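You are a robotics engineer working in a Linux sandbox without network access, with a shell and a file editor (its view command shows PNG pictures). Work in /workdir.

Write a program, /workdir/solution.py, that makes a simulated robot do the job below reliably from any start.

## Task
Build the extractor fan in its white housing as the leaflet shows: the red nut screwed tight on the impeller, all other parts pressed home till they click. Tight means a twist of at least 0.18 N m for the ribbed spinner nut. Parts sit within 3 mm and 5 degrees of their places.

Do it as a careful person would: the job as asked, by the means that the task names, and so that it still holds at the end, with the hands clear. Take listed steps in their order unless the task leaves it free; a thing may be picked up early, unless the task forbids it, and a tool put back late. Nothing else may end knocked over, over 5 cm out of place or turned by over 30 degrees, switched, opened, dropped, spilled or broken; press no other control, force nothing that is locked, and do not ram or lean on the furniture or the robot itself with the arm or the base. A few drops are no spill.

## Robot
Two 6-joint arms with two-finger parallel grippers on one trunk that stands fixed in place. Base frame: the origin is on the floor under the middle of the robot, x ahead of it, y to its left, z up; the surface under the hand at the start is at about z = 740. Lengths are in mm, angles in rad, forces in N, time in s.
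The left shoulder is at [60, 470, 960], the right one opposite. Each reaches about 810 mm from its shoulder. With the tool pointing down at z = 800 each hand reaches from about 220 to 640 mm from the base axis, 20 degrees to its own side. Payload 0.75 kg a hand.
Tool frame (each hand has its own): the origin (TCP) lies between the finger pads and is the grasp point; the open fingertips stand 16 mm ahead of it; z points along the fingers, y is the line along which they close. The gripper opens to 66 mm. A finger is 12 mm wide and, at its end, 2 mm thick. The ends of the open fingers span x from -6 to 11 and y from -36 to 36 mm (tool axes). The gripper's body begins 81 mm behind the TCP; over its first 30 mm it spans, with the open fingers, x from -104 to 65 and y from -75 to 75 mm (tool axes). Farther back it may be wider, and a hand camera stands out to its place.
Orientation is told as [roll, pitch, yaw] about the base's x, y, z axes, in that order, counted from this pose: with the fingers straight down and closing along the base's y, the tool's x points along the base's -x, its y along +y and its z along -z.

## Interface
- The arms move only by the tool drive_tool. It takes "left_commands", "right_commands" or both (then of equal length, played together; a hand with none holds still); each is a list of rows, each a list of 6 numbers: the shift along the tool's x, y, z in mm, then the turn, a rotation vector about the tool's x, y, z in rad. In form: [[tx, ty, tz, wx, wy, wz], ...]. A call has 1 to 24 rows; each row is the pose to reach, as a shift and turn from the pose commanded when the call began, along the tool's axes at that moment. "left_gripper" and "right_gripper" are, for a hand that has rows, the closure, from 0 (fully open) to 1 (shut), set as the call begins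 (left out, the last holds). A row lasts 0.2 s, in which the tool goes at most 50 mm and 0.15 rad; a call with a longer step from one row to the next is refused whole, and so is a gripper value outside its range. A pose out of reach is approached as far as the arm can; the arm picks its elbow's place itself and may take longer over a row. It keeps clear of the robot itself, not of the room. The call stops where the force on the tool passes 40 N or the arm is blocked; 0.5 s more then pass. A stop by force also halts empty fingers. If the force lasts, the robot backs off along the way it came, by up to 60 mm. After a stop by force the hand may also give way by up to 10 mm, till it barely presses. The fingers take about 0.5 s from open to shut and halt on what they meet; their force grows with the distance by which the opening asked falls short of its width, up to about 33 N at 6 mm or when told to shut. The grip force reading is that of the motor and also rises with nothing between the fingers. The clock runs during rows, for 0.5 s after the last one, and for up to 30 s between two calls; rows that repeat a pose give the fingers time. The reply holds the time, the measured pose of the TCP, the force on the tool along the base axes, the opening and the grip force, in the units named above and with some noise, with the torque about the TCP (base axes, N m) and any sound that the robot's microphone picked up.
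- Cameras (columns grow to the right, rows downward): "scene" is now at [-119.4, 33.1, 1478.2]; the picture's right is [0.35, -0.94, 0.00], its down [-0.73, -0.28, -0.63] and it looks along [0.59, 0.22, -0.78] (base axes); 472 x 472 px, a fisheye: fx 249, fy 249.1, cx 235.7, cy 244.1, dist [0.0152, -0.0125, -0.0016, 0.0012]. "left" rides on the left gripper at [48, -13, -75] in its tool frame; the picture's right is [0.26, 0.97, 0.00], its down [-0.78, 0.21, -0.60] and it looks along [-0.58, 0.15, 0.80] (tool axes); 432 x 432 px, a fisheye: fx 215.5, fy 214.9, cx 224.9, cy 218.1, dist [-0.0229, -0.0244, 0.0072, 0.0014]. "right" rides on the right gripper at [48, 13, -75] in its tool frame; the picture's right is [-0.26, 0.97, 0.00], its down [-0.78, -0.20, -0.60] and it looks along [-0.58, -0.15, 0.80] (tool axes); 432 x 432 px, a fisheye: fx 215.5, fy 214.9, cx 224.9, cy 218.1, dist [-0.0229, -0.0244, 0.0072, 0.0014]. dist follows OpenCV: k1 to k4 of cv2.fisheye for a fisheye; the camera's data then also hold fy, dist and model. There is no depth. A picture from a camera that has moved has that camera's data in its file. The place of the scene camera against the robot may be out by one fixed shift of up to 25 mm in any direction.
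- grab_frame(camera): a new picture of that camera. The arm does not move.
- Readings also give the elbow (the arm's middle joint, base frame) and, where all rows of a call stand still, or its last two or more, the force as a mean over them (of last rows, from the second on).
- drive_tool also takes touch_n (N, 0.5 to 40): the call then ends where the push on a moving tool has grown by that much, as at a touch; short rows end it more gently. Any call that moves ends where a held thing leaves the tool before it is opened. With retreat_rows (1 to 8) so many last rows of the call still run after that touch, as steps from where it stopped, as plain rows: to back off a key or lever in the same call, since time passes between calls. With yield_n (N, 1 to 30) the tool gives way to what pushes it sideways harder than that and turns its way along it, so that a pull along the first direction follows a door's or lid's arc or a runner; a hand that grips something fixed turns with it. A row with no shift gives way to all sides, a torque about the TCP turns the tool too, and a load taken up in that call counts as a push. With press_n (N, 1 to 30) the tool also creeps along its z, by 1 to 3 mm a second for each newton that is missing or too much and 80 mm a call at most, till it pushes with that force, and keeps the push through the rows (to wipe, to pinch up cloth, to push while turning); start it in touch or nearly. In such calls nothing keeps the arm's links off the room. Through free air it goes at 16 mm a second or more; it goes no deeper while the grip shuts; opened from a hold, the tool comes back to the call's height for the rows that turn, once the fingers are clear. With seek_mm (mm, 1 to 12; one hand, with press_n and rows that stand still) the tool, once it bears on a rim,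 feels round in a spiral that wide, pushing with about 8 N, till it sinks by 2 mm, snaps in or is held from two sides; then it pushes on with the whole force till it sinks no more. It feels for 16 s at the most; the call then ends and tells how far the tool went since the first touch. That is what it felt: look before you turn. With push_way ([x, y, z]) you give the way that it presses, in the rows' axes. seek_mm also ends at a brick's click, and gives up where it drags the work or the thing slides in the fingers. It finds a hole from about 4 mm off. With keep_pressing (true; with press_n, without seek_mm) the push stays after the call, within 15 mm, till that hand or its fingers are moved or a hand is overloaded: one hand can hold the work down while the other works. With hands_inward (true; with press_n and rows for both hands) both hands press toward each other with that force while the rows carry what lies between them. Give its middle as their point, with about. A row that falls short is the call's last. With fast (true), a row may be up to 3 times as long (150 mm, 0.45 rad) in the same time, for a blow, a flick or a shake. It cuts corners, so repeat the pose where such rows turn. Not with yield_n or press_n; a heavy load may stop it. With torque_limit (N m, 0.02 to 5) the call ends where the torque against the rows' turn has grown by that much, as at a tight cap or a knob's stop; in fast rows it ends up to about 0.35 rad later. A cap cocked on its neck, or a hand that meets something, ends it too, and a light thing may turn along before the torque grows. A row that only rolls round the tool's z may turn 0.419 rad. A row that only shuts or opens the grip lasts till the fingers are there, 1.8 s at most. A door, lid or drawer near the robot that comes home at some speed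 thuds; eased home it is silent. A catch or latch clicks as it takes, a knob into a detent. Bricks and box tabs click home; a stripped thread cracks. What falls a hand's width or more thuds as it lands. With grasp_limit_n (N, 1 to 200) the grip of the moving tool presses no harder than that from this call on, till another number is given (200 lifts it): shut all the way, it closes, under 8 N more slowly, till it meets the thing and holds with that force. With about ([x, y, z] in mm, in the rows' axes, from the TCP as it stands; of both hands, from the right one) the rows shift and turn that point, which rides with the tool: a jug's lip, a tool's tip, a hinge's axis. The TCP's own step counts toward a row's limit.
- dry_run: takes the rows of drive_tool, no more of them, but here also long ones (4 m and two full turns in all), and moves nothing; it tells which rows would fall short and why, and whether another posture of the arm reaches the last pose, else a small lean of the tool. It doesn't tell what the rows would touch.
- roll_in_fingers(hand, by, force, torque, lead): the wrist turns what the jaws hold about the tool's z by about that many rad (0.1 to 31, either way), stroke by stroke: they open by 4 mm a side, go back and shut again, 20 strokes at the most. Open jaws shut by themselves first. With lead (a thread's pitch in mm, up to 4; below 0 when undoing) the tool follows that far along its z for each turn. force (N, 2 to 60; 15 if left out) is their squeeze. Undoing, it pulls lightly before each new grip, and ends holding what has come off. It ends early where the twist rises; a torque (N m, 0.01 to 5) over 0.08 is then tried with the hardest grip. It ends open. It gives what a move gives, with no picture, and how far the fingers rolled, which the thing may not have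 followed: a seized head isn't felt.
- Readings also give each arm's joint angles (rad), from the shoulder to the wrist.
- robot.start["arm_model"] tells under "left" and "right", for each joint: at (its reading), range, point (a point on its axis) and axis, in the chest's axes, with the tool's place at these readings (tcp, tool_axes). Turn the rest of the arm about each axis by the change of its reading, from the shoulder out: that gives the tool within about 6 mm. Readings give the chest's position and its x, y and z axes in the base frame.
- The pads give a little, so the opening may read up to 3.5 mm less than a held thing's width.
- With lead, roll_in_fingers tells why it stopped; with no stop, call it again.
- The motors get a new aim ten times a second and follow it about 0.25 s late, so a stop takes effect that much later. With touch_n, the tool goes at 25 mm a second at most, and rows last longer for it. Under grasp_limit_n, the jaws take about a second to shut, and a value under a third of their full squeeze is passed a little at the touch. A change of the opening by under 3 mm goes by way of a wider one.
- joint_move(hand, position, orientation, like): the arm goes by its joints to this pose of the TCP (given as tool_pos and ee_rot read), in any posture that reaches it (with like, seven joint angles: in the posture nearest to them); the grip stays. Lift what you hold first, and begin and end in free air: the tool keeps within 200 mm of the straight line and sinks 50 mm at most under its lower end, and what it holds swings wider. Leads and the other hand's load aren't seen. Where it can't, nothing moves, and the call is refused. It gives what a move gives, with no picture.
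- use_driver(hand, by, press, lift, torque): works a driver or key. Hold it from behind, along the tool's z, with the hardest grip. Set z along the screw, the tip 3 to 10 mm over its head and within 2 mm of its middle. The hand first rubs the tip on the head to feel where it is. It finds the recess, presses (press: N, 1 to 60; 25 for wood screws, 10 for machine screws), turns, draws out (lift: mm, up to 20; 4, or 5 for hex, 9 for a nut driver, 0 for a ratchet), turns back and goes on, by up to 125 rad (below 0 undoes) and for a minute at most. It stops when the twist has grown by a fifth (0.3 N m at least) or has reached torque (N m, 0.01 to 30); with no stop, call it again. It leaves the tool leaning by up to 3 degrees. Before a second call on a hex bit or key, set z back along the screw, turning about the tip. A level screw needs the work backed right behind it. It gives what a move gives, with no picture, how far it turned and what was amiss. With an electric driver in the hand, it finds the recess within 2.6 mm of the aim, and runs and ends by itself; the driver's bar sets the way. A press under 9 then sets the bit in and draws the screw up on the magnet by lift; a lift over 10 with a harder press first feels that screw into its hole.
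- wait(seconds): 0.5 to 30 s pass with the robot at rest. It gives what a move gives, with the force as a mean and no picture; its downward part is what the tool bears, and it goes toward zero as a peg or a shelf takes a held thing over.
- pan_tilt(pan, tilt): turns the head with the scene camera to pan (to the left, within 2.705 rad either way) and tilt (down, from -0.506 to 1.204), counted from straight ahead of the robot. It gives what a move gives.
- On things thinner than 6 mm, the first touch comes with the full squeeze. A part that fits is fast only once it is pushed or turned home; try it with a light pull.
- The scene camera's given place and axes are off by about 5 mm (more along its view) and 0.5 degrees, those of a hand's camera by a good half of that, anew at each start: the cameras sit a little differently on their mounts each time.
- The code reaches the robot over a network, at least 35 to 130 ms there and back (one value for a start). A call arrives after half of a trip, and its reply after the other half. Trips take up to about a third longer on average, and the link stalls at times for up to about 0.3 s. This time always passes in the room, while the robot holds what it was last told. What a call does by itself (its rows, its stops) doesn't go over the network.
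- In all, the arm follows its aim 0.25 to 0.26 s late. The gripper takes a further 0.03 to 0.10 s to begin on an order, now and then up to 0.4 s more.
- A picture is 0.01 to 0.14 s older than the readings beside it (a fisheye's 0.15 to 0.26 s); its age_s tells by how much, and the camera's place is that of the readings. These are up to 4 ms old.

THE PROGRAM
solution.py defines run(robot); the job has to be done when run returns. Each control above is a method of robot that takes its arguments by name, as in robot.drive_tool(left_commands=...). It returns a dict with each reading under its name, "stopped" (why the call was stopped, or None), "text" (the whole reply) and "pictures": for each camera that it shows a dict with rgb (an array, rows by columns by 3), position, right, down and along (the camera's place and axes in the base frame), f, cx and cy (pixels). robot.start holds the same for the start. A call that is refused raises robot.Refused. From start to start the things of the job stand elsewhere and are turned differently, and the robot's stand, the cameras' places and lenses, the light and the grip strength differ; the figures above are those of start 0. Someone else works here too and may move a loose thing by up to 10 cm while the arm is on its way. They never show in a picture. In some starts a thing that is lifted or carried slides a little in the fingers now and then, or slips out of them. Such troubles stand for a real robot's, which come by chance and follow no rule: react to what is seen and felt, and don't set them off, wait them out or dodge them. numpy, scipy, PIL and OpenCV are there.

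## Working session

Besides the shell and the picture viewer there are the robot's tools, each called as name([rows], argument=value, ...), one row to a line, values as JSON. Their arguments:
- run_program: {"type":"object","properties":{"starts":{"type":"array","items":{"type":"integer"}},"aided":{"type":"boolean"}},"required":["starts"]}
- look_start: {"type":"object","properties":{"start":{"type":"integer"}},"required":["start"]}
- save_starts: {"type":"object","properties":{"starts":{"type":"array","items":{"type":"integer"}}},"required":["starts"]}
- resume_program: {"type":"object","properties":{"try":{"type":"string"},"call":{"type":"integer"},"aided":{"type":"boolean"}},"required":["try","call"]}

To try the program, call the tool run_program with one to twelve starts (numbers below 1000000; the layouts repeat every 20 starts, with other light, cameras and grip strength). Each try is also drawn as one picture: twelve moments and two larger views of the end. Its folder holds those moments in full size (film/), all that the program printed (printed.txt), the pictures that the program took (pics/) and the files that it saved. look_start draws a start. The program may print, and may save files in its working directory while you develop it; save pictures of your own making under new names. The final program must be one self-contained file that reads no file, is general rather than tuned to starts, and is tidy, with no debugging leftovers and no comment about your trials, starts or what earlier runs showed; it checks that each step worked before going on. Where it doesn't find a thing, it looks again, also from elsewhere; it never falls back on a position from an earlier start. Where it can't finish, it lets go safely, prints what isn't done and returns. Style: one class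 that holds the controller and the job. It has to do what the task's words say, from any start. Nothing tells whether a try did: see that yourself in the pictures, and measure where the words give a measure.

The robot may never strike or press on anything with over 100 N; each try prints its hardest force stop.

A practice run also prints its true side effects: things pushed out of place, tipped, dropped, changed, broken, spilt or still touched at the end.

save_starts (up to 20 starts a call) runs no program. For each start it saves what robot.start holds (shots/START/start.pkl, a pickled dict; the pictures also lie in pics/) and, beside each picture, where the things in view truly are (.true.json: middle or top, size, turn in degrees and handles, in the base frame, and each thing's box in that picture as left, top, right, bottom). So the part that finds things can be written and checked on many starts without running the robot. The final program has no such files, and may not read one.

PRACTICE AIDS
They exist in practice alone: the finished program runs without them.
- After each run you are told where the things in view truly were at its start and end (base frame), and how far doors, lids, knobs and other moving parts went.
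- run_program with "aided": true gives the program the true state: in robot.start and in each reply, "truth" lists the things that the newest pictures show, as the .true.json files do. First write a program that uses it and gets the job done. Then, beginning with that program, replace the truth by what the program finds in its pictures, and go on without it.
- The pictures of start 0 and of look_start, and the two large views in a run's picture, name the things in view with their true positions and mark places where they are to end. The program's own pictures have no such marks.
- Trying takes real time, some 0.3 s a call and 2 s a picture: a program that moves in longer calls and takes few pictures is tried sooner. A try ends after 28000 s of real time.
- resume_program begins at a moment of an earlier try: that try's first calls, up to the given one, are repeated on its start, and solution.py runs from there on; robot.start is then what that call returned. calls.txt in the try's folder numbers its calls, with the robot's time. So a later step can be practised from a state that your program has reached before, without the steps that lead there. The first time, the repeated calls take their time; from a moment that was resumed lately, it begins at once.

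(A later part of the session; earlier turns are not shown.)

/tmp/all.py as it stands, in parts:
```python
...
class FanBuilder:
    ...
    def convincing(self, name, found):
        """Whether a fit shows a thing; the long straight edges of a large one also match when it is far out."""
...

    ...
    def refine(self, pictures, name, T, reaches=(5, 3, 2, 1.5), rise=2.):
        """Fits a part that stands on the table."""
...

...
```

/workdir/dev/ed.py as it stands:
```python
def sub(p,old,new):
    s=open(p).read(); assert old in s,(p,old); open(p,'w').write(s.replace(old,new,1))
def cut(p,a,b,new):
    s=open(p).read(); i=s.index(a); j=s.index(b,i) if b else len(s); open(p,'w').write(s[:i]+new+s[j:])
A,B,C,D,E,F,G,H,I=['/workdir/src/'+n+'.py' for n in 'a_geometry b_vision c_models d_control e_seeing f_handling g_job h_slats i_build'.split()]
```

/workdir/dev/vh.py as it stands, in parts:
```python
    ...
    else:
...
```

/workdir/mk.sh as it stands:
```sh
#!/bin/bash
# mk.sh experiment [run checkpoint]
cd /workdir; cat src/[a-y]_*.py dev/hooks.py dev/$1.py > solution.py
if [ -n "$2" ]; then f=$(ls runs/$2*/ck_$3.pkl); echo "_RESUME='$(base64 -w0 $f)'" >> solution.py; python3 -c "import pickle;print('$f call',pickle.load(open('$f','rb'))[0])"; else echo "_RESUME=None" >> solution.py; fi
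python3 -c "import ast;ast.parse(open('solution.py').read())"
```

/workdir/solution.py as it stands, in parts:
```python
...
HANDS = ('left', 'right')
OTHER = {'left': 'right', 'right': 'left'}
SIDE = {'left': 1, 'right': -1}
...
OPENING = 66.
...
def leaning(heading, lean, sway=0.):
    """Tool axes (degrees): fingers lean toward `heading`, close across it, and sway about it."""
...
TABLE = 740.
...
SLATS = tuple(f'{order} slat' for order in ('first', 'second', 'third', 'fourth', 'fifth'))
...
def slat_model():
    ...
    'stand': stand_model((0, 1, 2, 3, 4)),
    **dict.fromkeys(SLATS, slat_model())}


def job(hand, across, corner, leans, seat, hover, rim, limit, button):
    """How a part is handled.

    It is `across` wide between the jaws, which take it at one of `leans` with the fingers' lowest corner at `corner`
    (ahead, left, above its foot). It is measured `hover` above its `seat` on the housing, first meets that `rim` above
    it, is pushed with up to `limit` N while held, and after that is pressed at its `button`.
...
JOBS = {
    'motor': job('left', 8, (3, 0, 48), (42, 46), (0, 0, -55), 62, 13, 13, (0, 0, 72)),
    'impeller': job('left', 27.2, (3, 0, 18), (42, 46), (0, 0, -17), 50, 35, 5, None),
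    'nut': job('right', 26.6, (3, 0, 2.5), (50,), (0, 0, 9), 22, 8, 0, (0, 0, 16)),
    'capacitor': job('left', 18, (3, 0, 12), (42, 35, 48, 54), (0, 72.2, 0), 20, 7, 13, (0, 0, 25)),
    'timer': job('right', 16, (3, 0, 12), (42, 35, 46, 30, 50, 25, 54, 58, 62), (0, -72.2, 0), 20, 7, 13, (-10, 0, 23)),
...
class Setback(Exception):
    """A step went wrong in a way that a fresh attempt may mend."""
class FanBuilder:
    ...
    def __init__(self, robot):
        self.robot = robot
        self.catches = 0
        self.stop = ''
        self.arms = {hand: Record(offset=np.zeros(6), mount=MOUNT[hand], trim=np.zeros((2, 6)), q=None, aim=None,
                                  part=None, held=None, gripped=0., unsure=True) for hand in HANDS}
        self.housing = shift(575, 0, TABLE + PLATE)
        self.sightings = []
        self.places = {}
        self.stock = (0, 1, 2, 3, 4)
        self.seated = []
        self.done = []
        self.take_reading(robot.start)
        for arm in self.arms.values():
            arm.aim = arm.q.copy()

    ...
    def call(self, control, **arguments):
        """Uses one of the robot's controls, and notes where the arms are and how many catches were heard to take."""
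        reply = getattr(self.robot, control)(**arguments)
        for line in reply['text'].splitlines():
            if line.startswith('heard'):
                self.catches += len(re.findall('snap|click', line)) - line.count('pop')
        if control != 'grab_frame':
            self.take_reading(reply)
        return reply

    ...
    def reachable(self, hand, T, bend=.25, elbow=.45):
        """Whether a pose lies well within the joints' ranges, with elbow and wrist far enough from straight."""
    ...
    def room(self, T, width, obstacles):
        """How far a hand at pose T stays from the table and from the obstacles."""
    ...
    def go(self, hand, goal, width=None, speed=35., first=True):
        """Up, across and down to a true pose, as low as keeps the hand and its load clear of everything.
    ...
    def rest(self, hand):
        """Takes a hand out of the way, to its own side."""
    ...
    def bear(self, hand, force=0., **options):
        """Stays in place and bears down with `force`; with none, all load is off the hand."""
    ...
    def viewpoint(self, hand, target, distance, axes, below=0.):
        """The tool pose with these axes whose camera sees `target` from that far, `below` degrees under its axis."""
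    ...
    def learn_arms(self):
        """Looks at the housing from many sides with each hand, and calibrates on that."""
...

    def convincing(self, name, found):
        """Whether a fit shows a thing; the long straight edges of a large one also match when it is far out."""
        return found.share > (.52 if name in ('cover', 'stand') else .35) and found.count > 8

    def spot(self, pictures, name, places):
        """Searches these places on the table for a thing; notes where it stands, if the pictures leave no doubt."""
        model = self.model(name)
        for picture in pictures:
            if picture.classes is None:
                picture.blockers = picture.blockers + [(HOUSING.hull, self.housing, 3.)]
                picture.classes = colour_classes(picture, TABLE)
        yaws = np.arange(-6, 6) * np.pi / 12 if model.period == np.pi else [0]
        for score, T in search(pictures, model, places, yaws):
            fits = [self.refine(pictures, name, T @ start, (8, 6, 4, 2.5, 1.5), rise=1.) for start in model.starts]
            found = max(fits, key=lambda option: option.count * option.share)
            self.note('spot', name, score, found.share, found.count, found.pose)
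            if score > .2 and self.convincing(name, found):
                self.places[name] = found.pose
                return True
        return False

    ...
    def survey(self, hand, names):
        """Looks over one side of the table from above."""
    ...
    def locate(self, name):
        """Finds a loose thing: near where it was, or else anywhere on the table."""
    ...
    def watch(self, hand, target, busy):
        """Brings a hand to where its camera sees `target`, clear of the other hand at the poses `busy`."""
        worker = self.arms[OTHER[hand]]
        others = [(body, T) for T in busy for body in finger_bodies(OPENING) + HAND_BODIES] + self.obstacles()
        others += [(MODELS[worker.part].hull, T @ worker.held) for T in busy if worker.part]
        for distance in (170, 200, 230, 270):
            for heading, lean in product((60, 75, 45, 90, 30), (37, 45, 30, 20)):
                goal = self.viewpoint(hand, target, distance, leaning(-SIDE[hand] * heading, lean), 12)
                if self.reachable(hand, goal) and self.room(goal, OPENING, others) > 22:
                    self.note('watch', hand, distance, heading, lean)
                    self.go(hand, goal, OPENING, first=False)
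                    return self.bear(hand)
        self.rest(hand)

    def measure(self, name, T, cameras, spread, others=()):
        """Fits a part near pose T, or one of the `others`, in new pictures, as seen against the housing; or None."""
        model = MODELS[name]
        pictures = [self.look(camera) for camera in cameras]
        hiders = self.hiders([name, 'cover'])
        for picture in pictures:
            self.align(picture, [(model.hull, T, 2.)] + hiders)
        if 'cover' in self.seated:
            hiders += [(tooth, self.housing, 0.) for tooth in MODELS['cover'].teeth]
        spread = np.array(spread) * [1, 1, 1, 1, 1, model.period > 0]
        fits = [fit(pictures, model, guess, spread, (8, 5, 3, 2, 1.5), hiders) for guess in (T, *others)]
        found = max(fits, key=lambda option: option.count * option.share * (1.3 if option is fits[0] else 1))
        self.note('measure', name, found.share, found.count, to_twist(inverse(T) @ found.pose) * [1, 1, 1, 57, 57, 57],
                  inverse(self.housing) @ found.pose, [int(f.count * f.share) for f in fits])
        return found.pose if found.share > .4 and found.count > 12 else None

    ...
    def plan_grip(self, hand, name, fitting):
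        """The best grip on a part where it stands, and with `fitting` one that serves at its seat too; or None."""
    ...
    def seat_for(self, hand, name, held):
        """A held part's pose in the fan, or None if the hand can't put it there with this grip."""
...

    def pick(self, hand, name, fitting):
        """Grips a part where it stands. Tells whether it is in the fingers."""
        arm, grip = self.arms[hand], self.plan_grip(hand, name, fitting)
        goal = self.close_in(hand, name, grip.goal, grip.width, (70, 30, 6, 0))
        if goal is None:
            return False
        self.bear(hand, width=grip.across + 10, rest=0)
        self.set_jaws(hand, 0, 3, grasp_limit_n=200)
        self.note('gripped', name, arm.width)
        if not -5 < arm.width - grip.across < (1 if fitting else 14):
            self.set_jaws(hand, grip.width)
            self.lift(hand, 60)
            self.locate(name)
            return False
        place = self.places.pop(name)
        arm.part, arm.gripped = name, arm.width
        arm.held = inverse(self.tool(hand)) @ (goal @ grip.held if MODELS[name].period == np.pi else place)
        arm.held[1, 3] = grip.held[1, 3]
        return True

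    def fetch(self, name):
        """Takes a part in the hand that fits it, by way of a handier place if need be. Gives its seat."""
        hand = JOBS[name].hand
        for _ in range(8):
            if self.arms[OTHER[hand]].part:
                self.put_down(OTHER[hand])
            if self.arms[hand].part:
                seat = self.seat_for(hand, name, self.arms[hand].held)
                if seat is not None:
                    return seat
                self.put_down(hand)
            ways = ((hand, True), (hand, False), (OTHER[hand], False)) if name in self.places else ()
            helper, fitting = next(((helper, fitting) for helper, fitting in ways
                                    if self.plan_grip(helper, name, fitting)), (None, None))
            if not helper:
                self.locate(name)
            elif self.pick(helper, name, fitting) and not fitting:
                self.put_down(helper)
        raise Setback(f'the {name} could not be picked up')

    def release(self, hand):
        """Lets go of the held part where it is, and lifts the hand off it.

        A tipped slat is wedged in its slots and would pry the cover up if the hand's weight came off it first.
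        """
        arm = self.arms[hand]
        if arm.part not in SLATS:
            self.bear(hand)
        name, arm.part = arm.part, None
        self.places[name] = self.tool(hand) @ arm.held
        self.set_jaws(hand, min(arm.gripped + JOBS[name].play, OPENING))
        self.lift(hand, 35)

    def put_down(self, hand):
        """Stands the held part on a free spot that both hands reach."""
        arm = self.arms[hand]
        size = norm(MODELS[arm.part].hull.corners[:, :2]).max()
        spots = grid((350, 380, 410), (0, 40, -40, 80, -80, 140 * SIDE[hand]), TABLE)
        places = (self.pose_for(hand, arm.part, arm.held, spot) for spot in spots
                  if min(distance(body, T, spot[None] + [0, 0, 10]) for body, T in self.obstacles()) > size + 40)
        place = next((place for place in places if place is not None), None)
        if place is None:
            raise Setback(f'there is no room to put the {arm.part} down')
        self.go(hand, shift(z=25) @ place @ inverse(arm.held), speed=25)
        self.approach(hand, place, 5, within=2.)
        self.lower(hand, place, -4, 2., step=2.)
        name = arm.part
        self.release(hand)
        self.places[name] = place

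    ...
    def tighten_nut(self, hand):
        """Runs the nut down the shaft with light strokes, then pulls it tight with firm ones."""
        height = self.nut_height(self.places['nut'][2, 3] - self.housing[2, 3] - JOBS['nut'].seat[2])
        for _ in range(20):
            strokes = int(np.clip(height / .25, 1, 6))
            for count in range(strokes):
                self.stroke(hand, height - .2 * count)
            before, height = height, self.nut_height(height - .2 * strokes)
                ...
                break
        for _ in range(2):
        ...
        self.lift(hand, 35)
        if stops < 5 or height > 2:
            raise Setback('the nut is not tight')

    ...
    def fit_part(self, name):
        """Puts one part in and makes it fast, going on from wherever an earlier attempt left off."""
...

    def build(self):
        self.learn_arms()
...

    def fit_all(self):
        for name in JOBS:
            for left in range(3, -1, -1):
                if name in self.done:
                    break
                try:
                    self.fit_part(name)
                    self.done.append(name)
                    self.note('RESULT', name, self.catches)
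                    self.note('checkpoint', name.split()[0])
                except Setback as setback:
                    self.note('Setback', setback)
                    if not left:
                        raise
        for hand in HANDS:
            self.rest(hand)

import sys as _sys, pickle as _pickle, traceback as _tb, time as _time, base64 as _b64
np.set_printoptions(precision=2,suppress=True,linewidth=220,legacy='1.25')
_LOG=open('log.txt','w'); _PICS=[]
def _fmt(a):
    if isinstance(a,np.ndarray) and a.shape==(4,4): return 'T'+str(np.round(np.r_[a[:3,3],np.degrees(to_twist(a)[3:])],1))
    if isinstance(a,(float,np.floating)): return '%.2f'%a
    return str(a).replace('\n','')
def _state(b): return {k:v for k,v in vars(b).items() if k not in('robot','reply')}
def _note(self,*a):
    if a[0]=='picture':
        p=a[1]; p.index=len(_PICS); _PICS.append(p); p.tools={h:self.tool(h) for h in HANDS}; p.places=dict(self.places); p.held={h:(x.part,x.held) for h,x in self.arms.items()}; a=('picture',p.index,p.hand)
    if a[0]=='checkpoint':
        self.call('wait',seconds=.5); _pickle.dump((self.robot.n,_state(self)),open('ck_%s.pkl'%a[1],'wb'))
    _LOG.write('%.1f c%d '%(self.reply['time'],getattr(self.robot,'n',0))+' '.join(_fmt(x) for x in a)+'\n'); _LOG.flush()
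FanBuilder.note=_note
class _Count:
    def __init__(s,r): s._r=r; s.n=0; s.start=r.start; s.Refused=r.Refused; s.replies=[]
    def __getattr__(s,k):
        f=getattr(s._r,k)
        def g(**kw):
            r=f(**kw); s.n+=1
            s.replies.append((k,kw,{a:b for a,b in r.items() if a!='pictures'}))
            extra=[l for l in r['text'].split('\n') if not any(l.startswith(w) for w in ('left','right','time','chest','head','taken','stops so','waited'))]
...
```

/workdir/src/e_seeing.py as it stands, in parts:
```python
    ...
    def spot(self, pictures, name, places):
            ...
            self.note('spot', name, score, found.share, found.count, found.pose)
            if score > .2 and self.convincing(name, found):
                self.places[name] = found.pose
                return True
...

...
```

View /workdir/v/a.png

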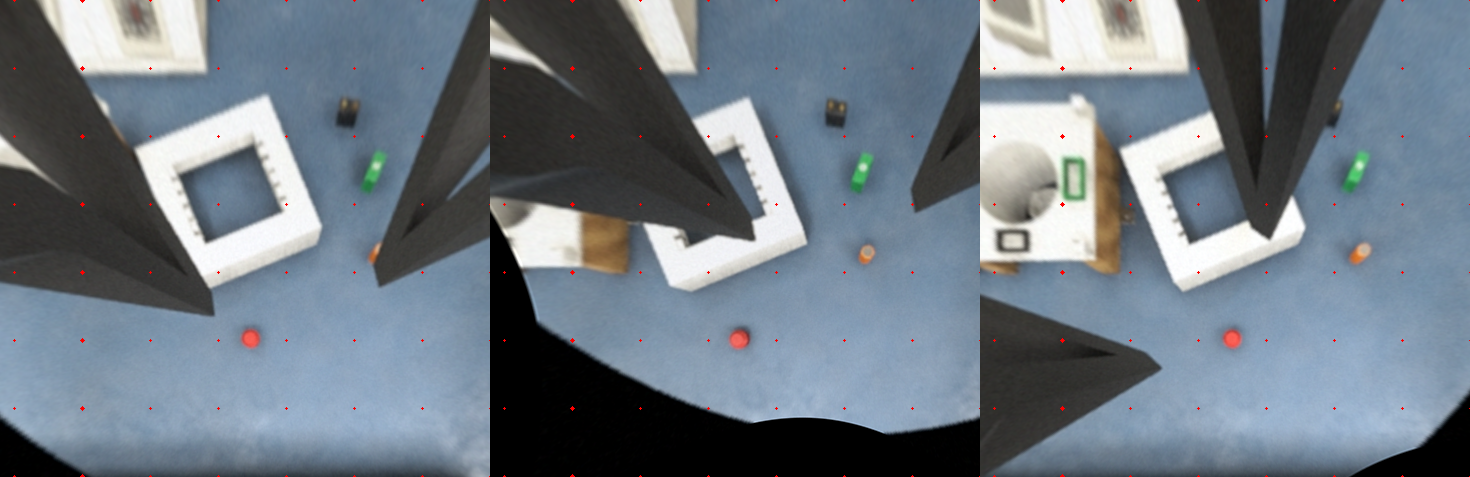

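```bash
cd /workdir && cat > dev/x.py <<'E'
from ed import *
sub(E,'''            if score > .2 and self.convincing(name, found):
''','''            if score > .2 and any(self.convincing(name, self.refine([picture], name, found.pose)) for picture in pictures):
''')
E
(cd dev && python3 x.py) && ./mk.sh e14
```

```text
(no output)
```

run_program(starts=[8], aided=true)

```text
start 8: the program ran to its end; ended at 219 s after 172 calls; force stops 0; side effects: wf rotor is still touched; picture: runs/036_start8/film.png
truly, at the start (base frame, mm): fan impeller middle [555.0, 232.0, 753.0], turned -86.0 degrees; fan motor middle [451.0, 178.0, 776.0], turned -79.0 degrees; ribbed spinner nut middle [491.0, -397.0, 748.0], turned -116.0 degrees; capacitor middle [434.0, -290.0, 752.0], turned -112.0 degrees; timer module middle [590.0, -433.0, 752.0], turned -109.0 degrees; switch module middle [775.0, -362.0, 752.0], turned -121.0 degrees; fan cover middle [575.0, -225.0, 761.0], turned -74.0 degrees; grille slat middle [549.0, 373.0, 760.0], turned -91.0 degrees; grille slat middle [577.0, 372.0, 760.0], turned -91.0 degrees; grille slat middle [605.0, 371.0, 760.0], turned -91.0 degrees; grille slat middle [633.0, 371.0, 760.0], turned -91.0 degrees; grille slat middle [661.0, 370.0, 760.0], turned -91.0 degrees; slat stand middle [605.0, 371.0, 748.0], turned -91.0 degrees
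truly, at the end (base frame, mm): fan impeller middle [585.0, 2.0, 852.0], turned -82.0 degrees; fan motor middle [580.0, 0.0, 786.0], turned -66.0 degrees; ribbed spinner nut middle [491.0, -397.0, 748.0], turned -116.0 degrees; capacitor middle [434.0, -290.0, 752.0], turned -112.0 degrees; timer module middle [590.0, -433.0, 752.0], turned -109.0 degrees; switch module middle [775.0, -362.0, 752.0], turned -121.0 degrees; fan cover middle [575.0, -225.0, 761.0], turned -74.0 degrees; grille slat middle [549.0, 373.0, 760.0], turned -91.0 degrees; grille slat middle [577.0, 372.0, 760.0], turned -91.0 degrees; grille slat middle [605.0, 371.0, 760.0], turned -91.0 degrees; grille slat middle [633.0, 371.0, 760.0], turned -91.0 degrees; grille slat middle [661.0, 370.0, 760.0], turned -91.0 degrees; leaflet middle [859.0, -100.0, 873.0], turned -79.0 degrees; slat stand middle [605.0, 371.0, 748.0], turned -91.0 degrees
ise Setback(f'the {arm.part} was not seen in the fingers')
<run_path>.Setback: the impeller was not seen in the fingers
```

```bash
cd /workdir; grep -v -E "housing (left|right)|calibrated" runs/036_start8/log.txt | sed -n '/checkpoint survey/,$p' | cut -d' ' -f2- | tr -s ' ' | cut -c1-150 | grep -v "lower\|settled" | head -70
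```

```text
c80 checkpoint survey
c80 go left 45.26 0.00 T[455.6 174. 876.4 67. 124. -25.7]
c83 picture 24 left
c83 near motor 0.58 102 0.05 T[455.8 177.1 741.2 0. -0. 0. ]
c86 picture 25 left
c86 near motor 0.61 134 0.54 T[455.7 177.5 743. 0. 0. 0. ]
c89 picture 26 left
c89 near motor 0.55 135 0.48 T[455.9 177.3 742.8 0. 0. 0. ]
c92 gripped motor 6.80
c92 go left 31.58 33.57 T[583.6 -1.5 880.2 50.2 130.7 -18.9]
c95 watch right 200 90 45
c95 go right 23.39 0.00 T[ 568.5 -99.7 865.7 -100.8 100.8 41.8]
 truth motor 578 1 848 y-64 t1
c103 picture 27 left
c105 picture 28 right
c105 align left 0.55 203 [-0.89 1.03 0.35 -0.07 0.04 -0.06]
c105 align right 0.75 233 [ 0.06 -0.92 0.6 -0.03 0.09 0.08]
c105 measure motor 0.60 198 [ 0.11 -0.63 0.88 -0.09 -0.35 -0. ] T[-1.7 1.2 7.1 0.8 -0.1 15.6] [119, 117, 114, 90]
 c114 !! heard: snap
c118 checkpoint motorin
c118 RESULT motor 1
c119 checkpoint motor
c119 go left 18.83 0.00 T[559.3 228.6 846.6 54.4 128.9 -20.9]
 truth motor 580 0 786 y-66 t0
c122 picture 29 left
c122 near impeller 0.65 229 0.02 T[559. 229.1 741.3 -0. -0. -16.7]
c125 picture 30 left
c125 near impeller 0.49 203 0.67 T[558.9 229.5 742.2 -0. -0. -16.8]
c128 picture 31 left
c128 near impeller 0.45 201 0.31 T[558.8 230. 742.8 -0. -0. -16.6]
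c134 gripped impeller 24.60
c134 go left 22.82 7.56 T[584.4 -2.1 877.4 50.1 130.5 -19. ]
c137 watch right 200 75 45
c137 go right 22.58 0.00 T[543.6 -92.4 891.7 -85.4 111.3 35.4]
 truth impeller 581 0 849 y-83 t0
c142 picture 32 left
c144 picture 33 right
c144 align left 0.59 130 [-0.97 1.02 0.11 -0.1 0.01 -0.11]
c144 align right 0.79 233 [-0.24 -0.38 0.3 -0.02 0.07 0.04]
c144 measure impeller 0.38 223 [ 1.61 -0.61 -0.13 -0.73 -0.71 0.61] T[ 0.7 -0.7 30.3 -0.6 -0.5 -12.1] [83, 85, 68, 26]
c144 Setback the impeller was not seen in the fingers
c144 go left 23.45 0.00 T[584.4 -2.1 877.4 50.1 130.5 -19. ]
c145 watch right 200 75 45
c145 go right 29.72 0.00 T[543.6 -92.4 891.7 -85.4 111.3 35.4]
 truth impeller 579 0 850 y-82 t1
c152 picture 34 left
c154 picture 35 right
c154 align left 0.59 133 [-0.78 1.04 0.43 -0.08 0.02 -0.11]
c154 align right 0.79 236 [ 0.01 -0.44 0.2 -0.02 0.06 0.02]
c154 measure impeller 0.36 219 [ 1.64 -0.69 -0.14 -0.7 -0.95 0.64] T[ -0.7 -0.4 30.9 -0.8 -0.9 -11.6] [79, 96, 72, 27]
c154 Setback the impeller was not seen in the fingers
c154 go left 24.52 0.00 T[584.4 -2.1 877.4 50.1 130.5 -19. ]
c155 watch right 200 75 45
c155 go right 33.11 0.00 T[543.6 -92.4 891.7 -85.4 111.3 35.4]
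 truth impeller 583 2 851 y-82 t0
c160 picture 36 left
c162 picture 37 right
c162 align left 0.60 132 [-1.05 0.96 0.35 -0.05 0.04 -0.06]
c162 align right 0.76 228 [ 0.05 -0.45 0.31 -0. 0.06 0.03]
c162 measure impeller 0.38 224 [ 2.05 -0.53 0.15 -0.79 -1.28 0.53] T[ 3.1 1.1 32.3 -0.9 -0.8 -11.7] [85, 79, 59, 25]
c162 Setback the impeller was not seen in the fingers
c162 go left 26.06 0.00 T[584.4 -2.1 877.4 50.1 130.5 -19. ]
c163 watch right 200 75 45
c163 go right 28.64 0.00 T[543.6 -92.4 891.7 -85.4 111.3 35.4]
 truth impeller 585 2 852 y-82 t1
c170 picture 38 left
c172 picture 39 right
c172 align left 0.65 141 [-0.8 0.94 0.08 -0.09 0.03 -0.08]
c172 align right 0.78 232 [-0.41 -0.46 0.04 -0.06 0.04 0.06]
c172 measure impeller 0.34 199 [ 1.26 -0.32 -0.01 -0.02 -0.76 0.76] T[ 4.5 1.8 33.6 -0.3 -1.2 -11.7] [67, 64, 37, 18]
```

```bash
cd /workdir && python3 dev/vh.py 036_start8 65 3 32 33 31:impeller:x
```

```text
(no output)
```

View /workdir/v/a.png

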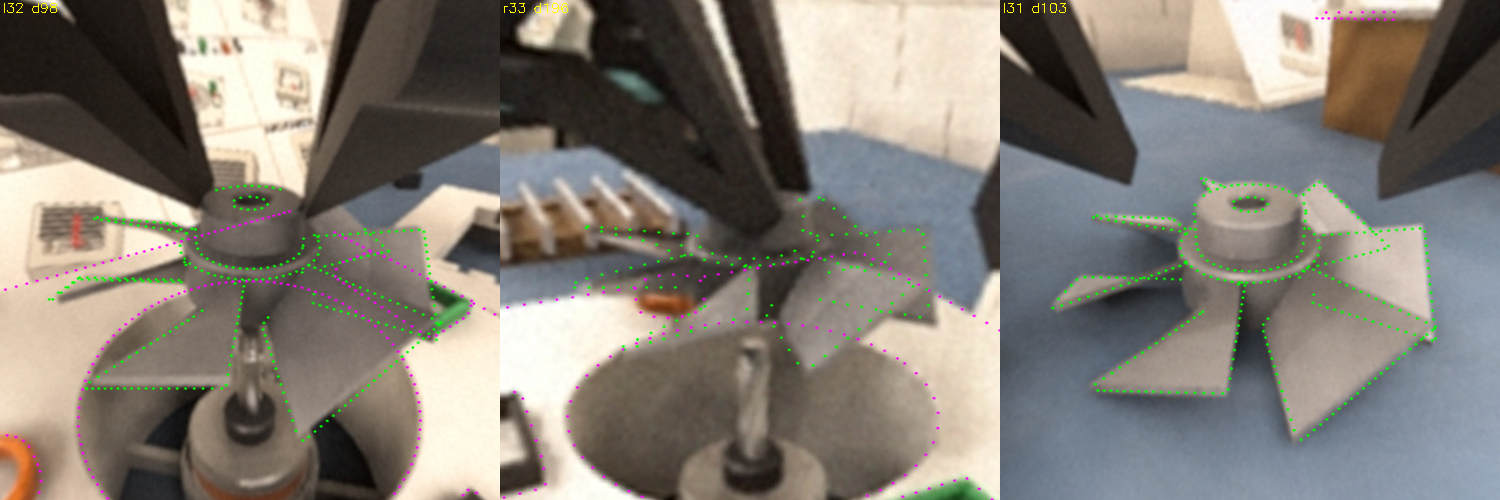

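```bash
cd /workdir && for n in motor impeller nut capacitor timer switch cover; do echo -n "$n: "; grep -h "measure $n " runs/02[5-9]*/log.txt runs/03*/log.txt | awk '{printf "%s/%s ",$5,$6}' | cut -c1-260; echo; done; echo -n "slat: "; grep -h "measure [a-z]* slat " runs/03[45]*/log.txt | awk '{printf "%s/%s ",$6,$7}'
```

```text
motor: 0.71/235 0.59/204 0.60/198 

impeller: 0.48/265 0.63/374 0.38/223 0.36/219 0.38/224 0.34/199 

nut: 0.68/40 0.63/38 0.64/55 0.47/33 0.54/38 0.50/35 0.44/31 0.47/33 0.48/22 

capacitor: 0.63/33 0.28/22 0.48/22 0.25/20 0.76/32 0.68/30 0.49/26 0.57/27 0.69/31 0.57/29 0.56/27 

timer: 0.74/55 0.44/51 0.59/44 0.40/47 0.61/45 0.58/39 0.61/49 0.71/53 0.53/39 0.57/46 

switch: 0.49/36 0.47/48 0.69/50 0.68/54 0.68/50 0.64/47 

cover: 0.59/234 0.55/270 0.60/222 0.54/200 0.51/182 

slat: 0.78/90 0.51/94 0.75/87 0.67/130 0.68/105 0.23/48 0.47/66 0.27/53 0.62/85 0.37/69 0.65/115 0.60/65 0.49/85 0.72/71 0.52/114 0.74/121 0.67/145 0.69/145 0.72/58 0.62/131 0.71/55 0.67/142 0.69/159 0.73/52 0.74/162 0.73/159 0.60/56 0.66/159 0.41/62 0.31/27 0.35/35 0.70/114 0.74/73 0.54/119 0.35/50 
```

```bash
cd /workdir && cat > dev/x.py <<'E'
from ed import *
sub(C,'''    **dict.fromkeys(SLATS, slat_model())}
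''','''    **dict.fromkeys(SLATS, slat_model())}


def convincing(name, found):
    """Whether a fit shows a thing. Grey blades have faint edges; long straight edges also match when far out."""
    needed = {'impeller': .25, 'cover': .46, 'stand': .52, **dict.fromkeys(SLATS, .42)}.get(name, .33)
    return found.share > needed and found.count > 10
''')
cut(E,'    def convincing(','    def spot(','')
sub(E,'self.convincing(name, self.refine','convincing(name, self.refine')
sub(E,'if found.share > .4 and found.count > 12 else None','if convincing(name, found) else None')
sub(F,'self.convincing(','convincing(')
cut(E,'        for distance in (170, 200','    def measure(','''        views = product((170, 200, 230, 270), np.roll((60, 75, 45, 90, 30), -2 * self.setbacks), (37, 45, 30, 20))
        for distance, heading, lean in views:
            goal = self.viewpoint(hand, target, distance, leaning(-SIDE[hand] * heading, lean), 12)
            if self.reachable(hand, goal) and self.room(goal, OPENING, others) > 22:
                self.note('watch', hand, distance, heading, lean)
                self.go(hand, goal, OPENING, first=False)
                return self.bear(hand)
        self.rest(hand)

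''')
sub(D,'''        self.catches = 0
''','''        self.catches = 0
        self.setbacks = 0
        self.cracked = False
''')
sub(D,'''- line.count('pop')
''','''- line.count('pop')
                self.cracked |= 'crack' in line
''')
sub(G,"if stops < 5 or height > 2:","if stops < 5 or height > 2 or self.cracked:")
cut(F,'    def fetch(','    def release','''    def taker(self, name):
        """The hand that can take a part where it stands, and whether with a grip that serves at its seat; or None."""
        hand = JOBS[name].hand
        return next(((helper, fitting) for helper, fitting in ((hand, True), (hand, False), (OTHER[hand], False))
                     if name in self.places and self.plan_grip(helper, name, fitting)), None)

    def make_room(self, name):
        """Sets aside a loose part that keeps the hands from this one."""
        for other in [part for part in JOBS if part in self.places and part not in self.seated + [name]]:
            place = self.places.pop(other)
            helps = self.taker(name)
            self.places[other] = place
            taker = helps and self.taker(other)
            if taker and self.pick(other, *taker):
                return self.put_down(taker[0])

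    def fetch(self, name):
        """Takes a part in the hand that fits it, by way of a handier place if need be. Gives its seat."""
        arm = self.arms[JOBS[name].hand]
        for _ in range(8):
            seat = self.seat_for(JOBS[name].hand, name, arm.held) if arm.part == name else None
            if seat is not None:
                return seat
            for hand in HANDS:
                if self.arms[hand].part:
                    self.put_down(hand)
            if not self.taker(name):
                self.locate(name)
            taker = self.taker(name)
            if not taker:
                self.make_room(name)
            elif self.pick(name, *taker) and not taker[1]:
                self.put_down(taker[0])
        raise Setback(f'the {name} could not be picked up')

''')
sub(F,'def pick(self, hand, name, fitting):','def pick(self, name, hand, fitting):')
sub(F,"(0, 40, -40, 80, -80, 140 * SIDE[hand]), TABLE)","np.array([0, 40, -40, 80, -80, 140, 280]) * SIDE[hand], TABLE)")
cut(I,'    def build(',None,'''    def fit_all(self):
        """Fits the parts in the leaflet's order, each with a few attempts."""
        for name in JOBS:
            self.setbacks = 0
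            while name not in self.done:
                try:
                    self.fit_part(name)
                    self.done.append(name)
                    self.note('RESULT', name, self.catches)
                    self.note('checkpoint', name.split()[0])
                except (Setback, self.robot.Refused) as reason:
                    self.note('Setback', reason)
                    self.setbacks += 1
                    if self.setbacks > 4:
                        raise
                    print(f'Trying again: {reason}.')

    def withdraw(self):
        """Sets down whatever is still held and takes both hands clear of the work."""
        for hand, arm in self.arms.items():
            with suppress(Setback, self.robot.Refused):
                if arm.part:
                    self.put_down(hand)
            with suppress(Setback, self.robot.Refused):
                self.rest(hand)

    def build(self):
        try:
            self.learn_arms()
            self.survey('right', ('cover', 'nut', 'capacitor', 'timer', 'switch'))
            self.rest('right')
            self.survey('left', ('motor', 'impeller', 'stand'))
            self.note('checkpoint', 'survey')
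            self.fit_all()
            print('The fan is built.')
        except (Setback, self.robot.Refused) as reason:
            print(f'Stopped: {reason}. Not done:', ', '.join(name for name in JOBS if name not in self.done))
        self.withdraw()
''')
E
(cd dev && python3 x.py) && cat > dev/e14.py <<'E'
def experiment(b):
    if not _RESUME: return b.build()
    try: b.fit_all()
    except Setback as e: print('Stopped',e)
    b.withdraw()
E
./mk.sh e14 && cat > dev/names.py <<'E'
# crude check for undefined globals and unknown methods
import ast,builtins,sys,symtable
src=open('/workdir/solution.py').read(); top=symtable.symtable(src,'s','exec'); known={s.get_name() for s in top.get_symbols() if s.is_assigned() or s.is_imported() or s.is_namespace()}|set(dir(builtins))
def walk(t):
    for s in t.get_symbols():
        if s.is_global() and s.is_referenced() and s.get_name() not in known: print('undefined',s.get_name(),'in',t.get_name())
    for c in t.get_children(): walk(c)
walk(top); tree=ast.parse(src); cls=next(n for n in tree.body if isinstance(n,ast.ClassDef) and n.name=='FanBuilder')
meth={n.name:n for n in cls.body if isinstance(n,ast.FunctionDef)}; attrs={n.attr for n in ast.walk(cls) if isinstance(n,ast.Attribute) and isinstance(n.ctx,ast.Store)}
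used={n.attr for n in ast.walk(cls) if isinstance(n,ast.Attribute) and isinstance(n.value,ast.Name) and n.value.id=='self'}
print('unknown',used-set(meth)-attrs,'unused methods',set(meth)-used)
names={n.id for n in ast.walk(tree) if isinstance(n,ast.Name) and isinstance(n.ctx,ast.Load)}
print('unused globals',[k for k in known-set(dir(builtins)) if k not in names])
for n in ast.walk(cls):
    if isinstance(n,ast.Call) and isinstance(n.func,ast.Attribute) and isinstance(n.func.value,ast.Name) and n.func.value.id=='self' and n.func.attr in meth and not any(isinstance(a,ast.Starred) for a in n.args):
        a=meth[n.func.attr].args; ps=[x.arg for x in a.args][1:]; given=set(ps[:len(n.args)])|{k.arg for k in n.keywords}
        if len(n.args)>len(ps) or set(ps[:len(ps)-len(a.defaults)])-given or (not a.kwarg and given-set(ps)): print('bad call',n.func.attr,n.lineno)
E
python3 dev/names.py
```

```text
unknown {'note'} unused methods {'__init__', 'build'}
unused globals ['tilt_of', '_time']
```

run_program(starts=[1,3,5,6,7,12,13,14], aided=true)

```text
start 1: the program ran to its end; ended at 469 s after 364 calls; force stops 0; side effects: none; picture: runs/037_start1/film.png
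truly, at the start (base frame, mm): fan impeller middle [639.0, 191.0, 753.0], turned -70.0 degrees; fan motor middle [539.0, 215.0, 776.0], turned -96.0 degrees; ribbed spinner nut middle [489.0, -428.0, 748.0], turned -105.0 degrees; capacitor middle [532.0, -409.0, 752.0], turned -66.0 degrees; timer module middle [642.0, -398.0, 752.0], turned -55.0 degrees; switch module middle [712.0, -400.0, 752.0], turned -75.0 degrees; fan cover middle [529.0, -256.0, 761.0], turned -95.0 degrees; grille slat middle [536.0, 336.0, 760.0], turned -63.0 degrees; grille slat middle [561.0, 349.0, 760.0], turned -63.0 degrees; grille slat middle [586.0, 361.0, 760.0], turned -63.0 degrees; grille slat middle [610.0, 374.0, 760.0], turned -63.0 degrees; grille slat middle [635.0, 387.0, 760.0], turned -63.0 degrees; slat stand middle [586.0, 361.0, 748.0], turned -63.0 degrees
truly, at the end (base frame, mm): fan impeller middle [579.0, 0.0, 801.0], turned -63.0 degrees; ribbed spinner nut middle [580.0, 0.0, 829.0], turned -11.0 degrees; capacitor middle [532.0, -409.0, 752.0], turned -66.0 degrees; timer module middle [642.0, -398.0, 752.0], turned -55.0 degrees; switch module middle [712.0, -400.0, 752.0], turned -75.0 degrees; fan cover middle [529.0, -256.0, 761.0], turned -95.0 degrees; grille slat middle [536.0, 336.0, 760.0], turned -63.0 degrees; grille slat middle [561.0, 349.0, 760.0], turned -63.0 degrees; grille slat middle [586.0, 361.0, 760.0], turned -63.0 degrees; grille slat middle [610.0, 374.0, 760.0], turned -63.0 degrees; grille slat middle [635.0, 387.0, 760.0], turned -63.0 degrees; slat stand middle [586.0, 361.0, 748.0], turned -63.0 degrees
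Trying again: the nut was not found.
Trying again: the nut is not on the shaft.
Trying again: the nut was not found.
Trying again: the nut was not found.
Stopped: the nut was not found. Not done: nut, capacitor, timer, switch, cover, first slat, second slat, third slat, fourth slat, fifth slat

start 3: the program ran to its end; ended at 381 s after 305 calls; force stops 0; side effects: none; picture: runs/037_start3/film.png
truly, at the start (base frame, mm): fan impeller middle [550.0, 193.0, 753.0], turned -76.0 degrees; fan motor middle [397.0, 137.0, 776.0], turned -95.0 degrees; ribbed spinner nut middle [405.0, -409.0, 748.0], turned -70.0 degrees; capacitor middle [672.0, -396.0, 752.0], turned -99.0 degrees; timer module middle [498.0, -428.0, 752.0], turned -73.0 degrees; switch module middle [713.0, -339.0, 752.0], turned -69.0 degrees; fan cover middle [511.0, -204.0, 761.0], turned -104.0 degrees; grille slat middle [494.0, 354.0, 760.0], turned -103.0 degrees; grille slat middle [521.0, 348.0, 760.0], turned -103.0 degrees; grille slat middle [549.0, 342.0, 760.0], turned -103.0 degrees; grille slat middle [576.0, 336.0, 760.0], turned -103.0 degrees; grille slat middle [603.0, 330.0, 760.0], turned -103.0 degrees; slat stand middle [549.0, 342.0, 748.0], turned -103.0 degrees
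truly, at the end (base frame, mm): fan impeller middle [580.0, 2.0, 801.0], turned -68.0 degrees; ribbed spinner nut middle [580.0, 0.0, 830.0], turned 31.0 degrees; capacitor middle [672.0, -396.0, 752.0], turned -99.0 degrees; timer module middle [498.0, -428.0, 752.0], turned -73.0 degrees; switch module middle [713.0, -339.0, 752.0], turned -69.0 degrees; fan cover middle [511.0, -204.0, 761.0], turned -104.0 degrees; grille slat middle [494.0, 354.0, 760.0], turned -103.0 degrees; grille slat middle [521.0, 348.0, 760.0], turned -103.0 degrees; grille slat middle [549.0, 342.0, 760.0], turned -103.0 degrees; grille slat middle [576.0, 336.0, 760.0], turned -103.0 degrees; grille slat middle [603.0, 330.0, 760.0], turned -103.0 degrees; slat stand middle [549.0, 342.0, 748.0], turned -103.0 degrees
Trying again: the nut is not on the shaft.
Trying again: the nut was not found.
Trying again: the nut was not found.
Trying again: the nut was not found.
Stopped: the nut was not found. Not done: nut, capacitor, timer, switch, cover, first slat, second slat, third slat, fourth slat, fifth slat

start 5: the program ran to its end; ended at 408 s after 323 calls; force stops 0; side effects: none; picture: runs/037_start5/film.png
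truly, at the start (base frame, mm): fan impeller middle [561.0, 208.0, 753.0], turned -117.0 degrees; fan motor middle [459.0, 61.0, 776.0], turned -72.0 degrees; ribbed spinner nut middle [376.0, -372.0, 748.0], turned -111.0 degrees; timer module middle [757.0, -319.0, 752.0], turned -91.0 degrees; fan cover middle [523.0, -222.0, 761.0], turned -81.0 degrees; grille slat middle [554.0, 354.0, 760.0], turned -58.0 degrees; grille slat middle [577.0, 369.0, 760.0], turned -58.0 degrees; grille slat middle [601.0, 384.0, 760.0], turned -58.0 degrees; grille slat middle [625.0, 399.0, 760.0], turned -58.0 degrees; grille slat middle [649.0, 414.0, 760.0], turned -58.0 degrees; slat stand middle [601.0, 384.0, 748.0], turned -58.0 degrees
truly, at the end (base frame, mm): fan impeller middle [581.0, 1.0, 801.0], turned -112.0 degrees; ribbed spinner nut middle [580.0, 0.0, 830.0], turned -14.0 degrees; capacitor middle [532.0, -397.0, 752.0], turned -100.0 degrees; timer module middle [757.0, -319.0, 752.0], turned -91.0 degrees; switch module middle [655.0, -440.0, 752.0], turned -73.0 degrees; fan cover middle [523.0, -222.0, 761.0], turned -81.0 degrees; grille slat middle [554.0, 354.0, 760.0], turned -58.0 degrees; grille slat middle [577.0, 369.0, 760.0], turned -58.0 degrees; grille slat middle [601.0, 384.0, 760.0], turned -58.0 degrees; grille slat middle [625.0, 399.0, 760.0], turned -58.0 degrees; grille slat middle [649.0, 414.0, 760.0], turned -58.0 degrees; slat stand middle [601.0, 384.0, 748.0], turned -58.0 degrees
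Trying again: the nut is not on the shaft.
Trying again: the nut was not found.
Trying again: the nut was not found.
Trying again: the nut was not found.
Stopped: the nut was not found. Not done: nut, capacitor, timer, switch, cover, first slat, second slat, third slat, fourth slat, fifth slat

start 6: the program ran to its end; ended at 376 s after 304 calls; force stops 0; side effects: none; picture: runs/037_start6/film.png
truly, at the start (base frame, mm): fan impeller middle [619.0, 243.0, 753.0], turned -87.0 degrees; fan motor middle [397.0, 56.0, 776.0], turned -114.0 degrees; ribbed spinner nut middle [400.0, -266.0, 748.0], turned -53.0 degrees; capacitor middle [556.0, -420.0, 752.0], turned -97.0 degrees; timer module middle [670.0, -276.0, 752.0], turned -83.0 degrees; switch module middle [603.0, -441.0, 752.0], turned -114.0 degrees; fan cover middle [535.0, -255.0, 761.0], turned -89.0 degrees; grille slat middle [543.0, 369.0, 760.0], turned -80.0 degrees; grille slat middle [571.0, 374.0, 760.0], turned -80.0 degrees; grille slat middle [598.0, 379.0, 760.0], turned -80.0 degrees; grille slat middle [626.0, 384.0, 760.0], turned -80.0 degrees; grille slat middle [654.0, 389.0, 760.0], turned -80.0 degrees; slat stand middle [598.0, 379.0, 748.0], turned -80.0 degrees
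truly, at the end (base frame, mm): fan impeller middle [580.0, 2.0, 801.0], turned -88.0 degrees; ribbed spinner nut middle [580.0, 0.0, 830.0], turned -16.0 degrees; capacitor middle [556.0, -420.0, 752.0], turned -97.0 degrees; timer module middle [670.0, -276.0, 752.0], turned -83.0 degrees; switch module middle [603.0, -441.0, 752.0], turned -114.0 degrees; fan cover middle [535.0, -255.0, 761.0], turned -89.0 degrees; grille slat middle [543.0, 369.0, 760.0], turned -80.0 degrees; grille slat middle [571.0, 374.0, 760.0], turned -80.0 degrees; grille slat middle [598.0, 379.0, 760.0], turned -80.0 degrees; grille slat middle [626.0, 384.0, 760.0], turned -80.0 degrees; grille slat middle [654.0, 389.0, 760.0], turned -80.0 degrees; slat stand middle [598.0, 379.0, 748.0], turned -80.0 degrees
Trying again: the nut is not on the shaft.
Trying again: the nut was not found.
Trying again: the nut was not found.
Trying again: the nut was not found.
Stopped: the nut was not found. Not done: nut, capacitor, timer, switch, cover, first slat, second slat, third slat, fourth slat, fifth slat

start 7: the program ran to its end; ended at 393 s after 302 calls; force stops 0; side effects: none; picture: runs/037_start7/film.png
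truly, at the start (base frame, mm): fan impeller middle [634.0, 221.0, 753.0], turned -95.0 degrees; fan motor middle [489.0, 127.0, 776.0], turned -55.0 degrees; ribbed spinner nut middle [434.0, -409.0, 748.0], turned -57.0 degrees; capacitor middle [608.0, -407.0, 752.0], turned -89.0 degrees; timer module middle [681.0, -298.0, 752.0], turned -94.0 degrees; switch module middle [722.0, -343.0, 752.0], turned -117.0 degrees; fan cover middle [537.0, -240.0, 761.0], turned -84.0 degrees; grille slat middle [408.0, 335.0, 760.0], turned -77.0 degrees; grille slat middle [435.0, 342.0, 760.0], turned -77.0 degrees; grille slat middle [462.0, 348.0, 760.0], turned -77.0 degrees; grille slat middle [489.0, 354.0, 760.0], turned -77.0 degrees; grille slat middle [517.0, 360.0, 760.0], turned -77.0 degrees; slat stand middle [462.0, 348.0, 748.0], turned -77.0 degrees
truly, at the end (base frame, mm): fan impeller middle [580.0, 1.0, 801.0], turned -96.0 degrees; fan motor middle [580.0, 0.0, 786.0], turned -35.0 degrees; ribbed spinner nut middle [565.0, -38.0, 807.0], turned 7.0 degrees; capacitor middle [608.0, -407.0, 752.0], turned -89.0 degrees; timer module middle [681.0, -298.0, 752.0], turned -94.0 degrees; switch module middle [722.0, -343.0, 752.0], turned -117.0 degrees; fan cover middle [537.0, -240.0, 761.0], turned -84.0 degrees; grille slat middle [408.0, 335.0, 760.0], turned -77.0 degrees; grille slat middle [435.0, 342.0, 760.0], turned -77.0 degrees; grille slat middle [462.0, 348.0, 760.0], turned -77.0 degrees; grille slat middle [489.0, 354.0, 760.0], turned -77.0 degrees; grille slat middle [517.0, 360.0, 760.0], turned -77.0 degrees; slat stand middle [462.0, 348.0, 748.0], turned -77.0 degrees
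Trying again: the nut is not on the shaft.
Trying again: the nut was not found.
Trying again: the nut was not found.
Trying again: the nut was not found.
Stopped: the nut was not found. Not done: nut, capacitor, timer, switch, cover, first slat, second slat, third slat, fourth slat, fifth slat

start 12: the program ran to its end; ended at 2944 s after 2002 calls; force stops 0; side effects: none; picture: runs/037_start12/film.png
truly, at the start (base frame, mm): fan impeller middle [603.0, 180.0, 753.0], turned -101.0 degrees; fan motor middle [386.0, 78.0, 776.0], turned -100.0 degrees; ribbed spinner nut middle [395.0, -245.0, 748.0], turned -118.0 degrees; capacitor middle [436.0, -382.0, 752.0], turned -112.0 degrees; timer module middle [724.0, -338.0, 752.0], turned -97.0 degrees; switch module middle [684.0, -419.0, 752.0], turned -94.0 degrees; fan cover middle [550.0, -216.0, 761.0], turned -85.0 degrees; grille slat middle [482.0, 368.0, 760.0], turned -111.0 degrees; grille slat middle [508.0, 358.0, 760.0], turned -111.0 degrees; grille slat middle [534.0, 348.0, 760.0], turned -111.0 degrees; grille slat middle [560.0, 338.0, 760.0], turned -111.0 degrees; grille slat middle [586.0, 327.0, 760.0], turned -111.0 degrees
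truly, at the end (base frame, mm): fan impeller middle [580.0, -1.0, 801.0], turned 145.0 degrees; fan cover middle [580.0, 0.0, 827.0], turned -90.0 degrees; grille slat middle [482.0, 368.0, 760.0], turned -111.0 degrees; grille slat middle [508.0, 358.0, 760.0], turned -111.0 degrees; grille slat middle [534.0, 348.0, 760.0], turned -111.0 degrees; grille slat middle [560.0, 338.0, 760.0], turned -111.0 degrees; grille slat middle [586.0, 327.0, 760.0], turned -111.0 degrees; slat stand middle [534.0, 348.0, 748.0], turned -111.0 degrees
Trying again: the first slat could not be picked up.
Trying again: the first slat could not be picked up.
Trying again: the first slat could not be picked up.
Trying again: the first slat could not be picked up.
Stopped: the first slat could not be picked up. Not done: first slat, second slat, third slat, fourth slat, fifth slat

start 13: the program ran to its end; ended at 220 s after 172 calls; force stops 0; side effects: none; picture: runs/037_start13/film.png
truly, at the start (base frame, mm): fan impeller middle [589.0, 184.0, 753.0], turned -110.0 degrees; fan motor middle [414.0, 83.0, 776.0], turned -106.0 degrees; ribbed spinner nut middle [404.0, -359.0, 748.0], turned -65.0 degrees; capacitor middle [604.0, -390.0, 752.0], turned -101.0 degrees; timer module middle [757.0, -377.0, 752.0], turned -82.0 degrees; switch module middle [725.0, -301.0, 752.0], turned -93.0 degrees; fan cover middle [540.0, -247.0, 761.0], turned -87.0 degrees; grille slat middle [451.0, 323.0, 760.0], turned -65.0 degrees; grille slat middle [477.0, 334.0, 760.0], turned -65.0 degrees; grille slat middle [502.0, 346.0, 760.0], turned -65.0 degrees; grille slat middle [528.0, 358.0, 760.0], turned -65.0 degrees; grille slat middle [553.0,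 369.0, 760.0], turned -65.0 degrees; slat stand middle [502.0, 346.0, 748.0], turned -65.0 degrees
truly, at the end (base frame, mm): fan impeller middle [589.0, 184.0, 753.0], turned -110.0 degrees; fan motor middle [414.0, 83.0, 776.0], turned -106.0 degrees; ribbed spinner nut middle [404.0, -359.0, 748.0], turned -65.0 degrees; capacitor middle [604.0, -390.0, 752.0], turned -101.0 degrees; timer module middle [757.0, -377.0, 752.0], turned -82.0 degrees; switch module middle [725.0, -301.0, 752.0], turned -93.0 degrees; fan cover middle [540.0, -247.0, 761.0], turned -87.0 degrees; grille slat middle [451.0, 323.0, 760.0], turned -65.0 degrees; grille slat middle [477.0, 334.0, 760.0], turned -65.0 degrees; grille slat middle [502.0, 346.0, 760.0], turned -65.0 degrees; grille slat middle [528.0, 358.0, 760.0], turned -65.0 degrees; grille slat middle [553.0, 369.0, 760.0], turned -65.0 degrees; slat stand middle [502.0, 346.0, 748.0], turned -65.0 degrees
Trying again: the motor was not found.
Trying again: the motor was not found.
Trying again: the motor was not found.
Trying again: the motor was not found.
Stopped: the motor was not found. Not done: motor, impeller, nut, capacitor, timer, switch, cover, first slat, second slat, third slat, fourth slat, fifth slat

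start 14: the program ran to its end; ended at 1770 s after 1371 calls; force stops 0; side effects: none; picture: runs/037_start14/film.png
truly, at the start (base frame, mm): fan impeller middle [662.0, 171.0, 753.0], turned -69.0 degrees; fan motor middle [475.0, 190.0, 776.0], turned -115.0 degrees; ribbed spinner nut middle [461.0, -402.0, 748.0], turned -112.0 degrees; capacitor middle [539.0, -419.0, 752.0], turned -112.0 degrees; timer module middle [744.0, -390.0, 752.0], turned -56.0 degrees; switch module middle [655.0, -404.0, 752.0], turned -104.0 degrees; fan cover middle [513.0, -213.0, 761.0], turned -109.0 degrees; grille slat middle [547.0, 389.0, 760.0], turned -87.0 degrees; grille slat middle [575.0, 390.0, 760.0], turned -87.0 degrees; grille slat middle [603.0, 392.0, 760.0], turned -87.0 degrees; grille slat middle [631.0, 393.0, 760.0], turned -87.0 degrees; grille slat middle [659.0, 394.0, 760.0], turned -87.0 degrees
truly, at the end (base frame, mm): fan impeller middle [580.0, -1.0, 801.0], turned 79.0 degrees; fan cover middle [580.0, 0.0, 827.0], turned -90.0 degrees; grille slat middle [558.0, 400.0, 760.0], turned -90.0 degrees; grille slat middle [586.0, 381.0, 764.0], turned -90.0 degrees; grille slat middle [618.0, 381.0, 760.0], turned -84.0 degrees; grille slat middle [646.0, 384.0, 760.0], turned -84.0 degrees; grille slat middle [674.0, 387.0, 760.0], turned -84.0 degrees; slat stand middle [618.0, 382.0, 748.0], turned -84.0 degrees
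Trying again: the first slat could not be picked up.
Trying again: the first slat could not be picked up.
Trying again: the first slat could not be picked up.
Trying again: the first slat could not be picked up.
Stopped: the first slat could not be picked up. Not done: first slat, second slat, third slat, fourth slat, fifth slat
```

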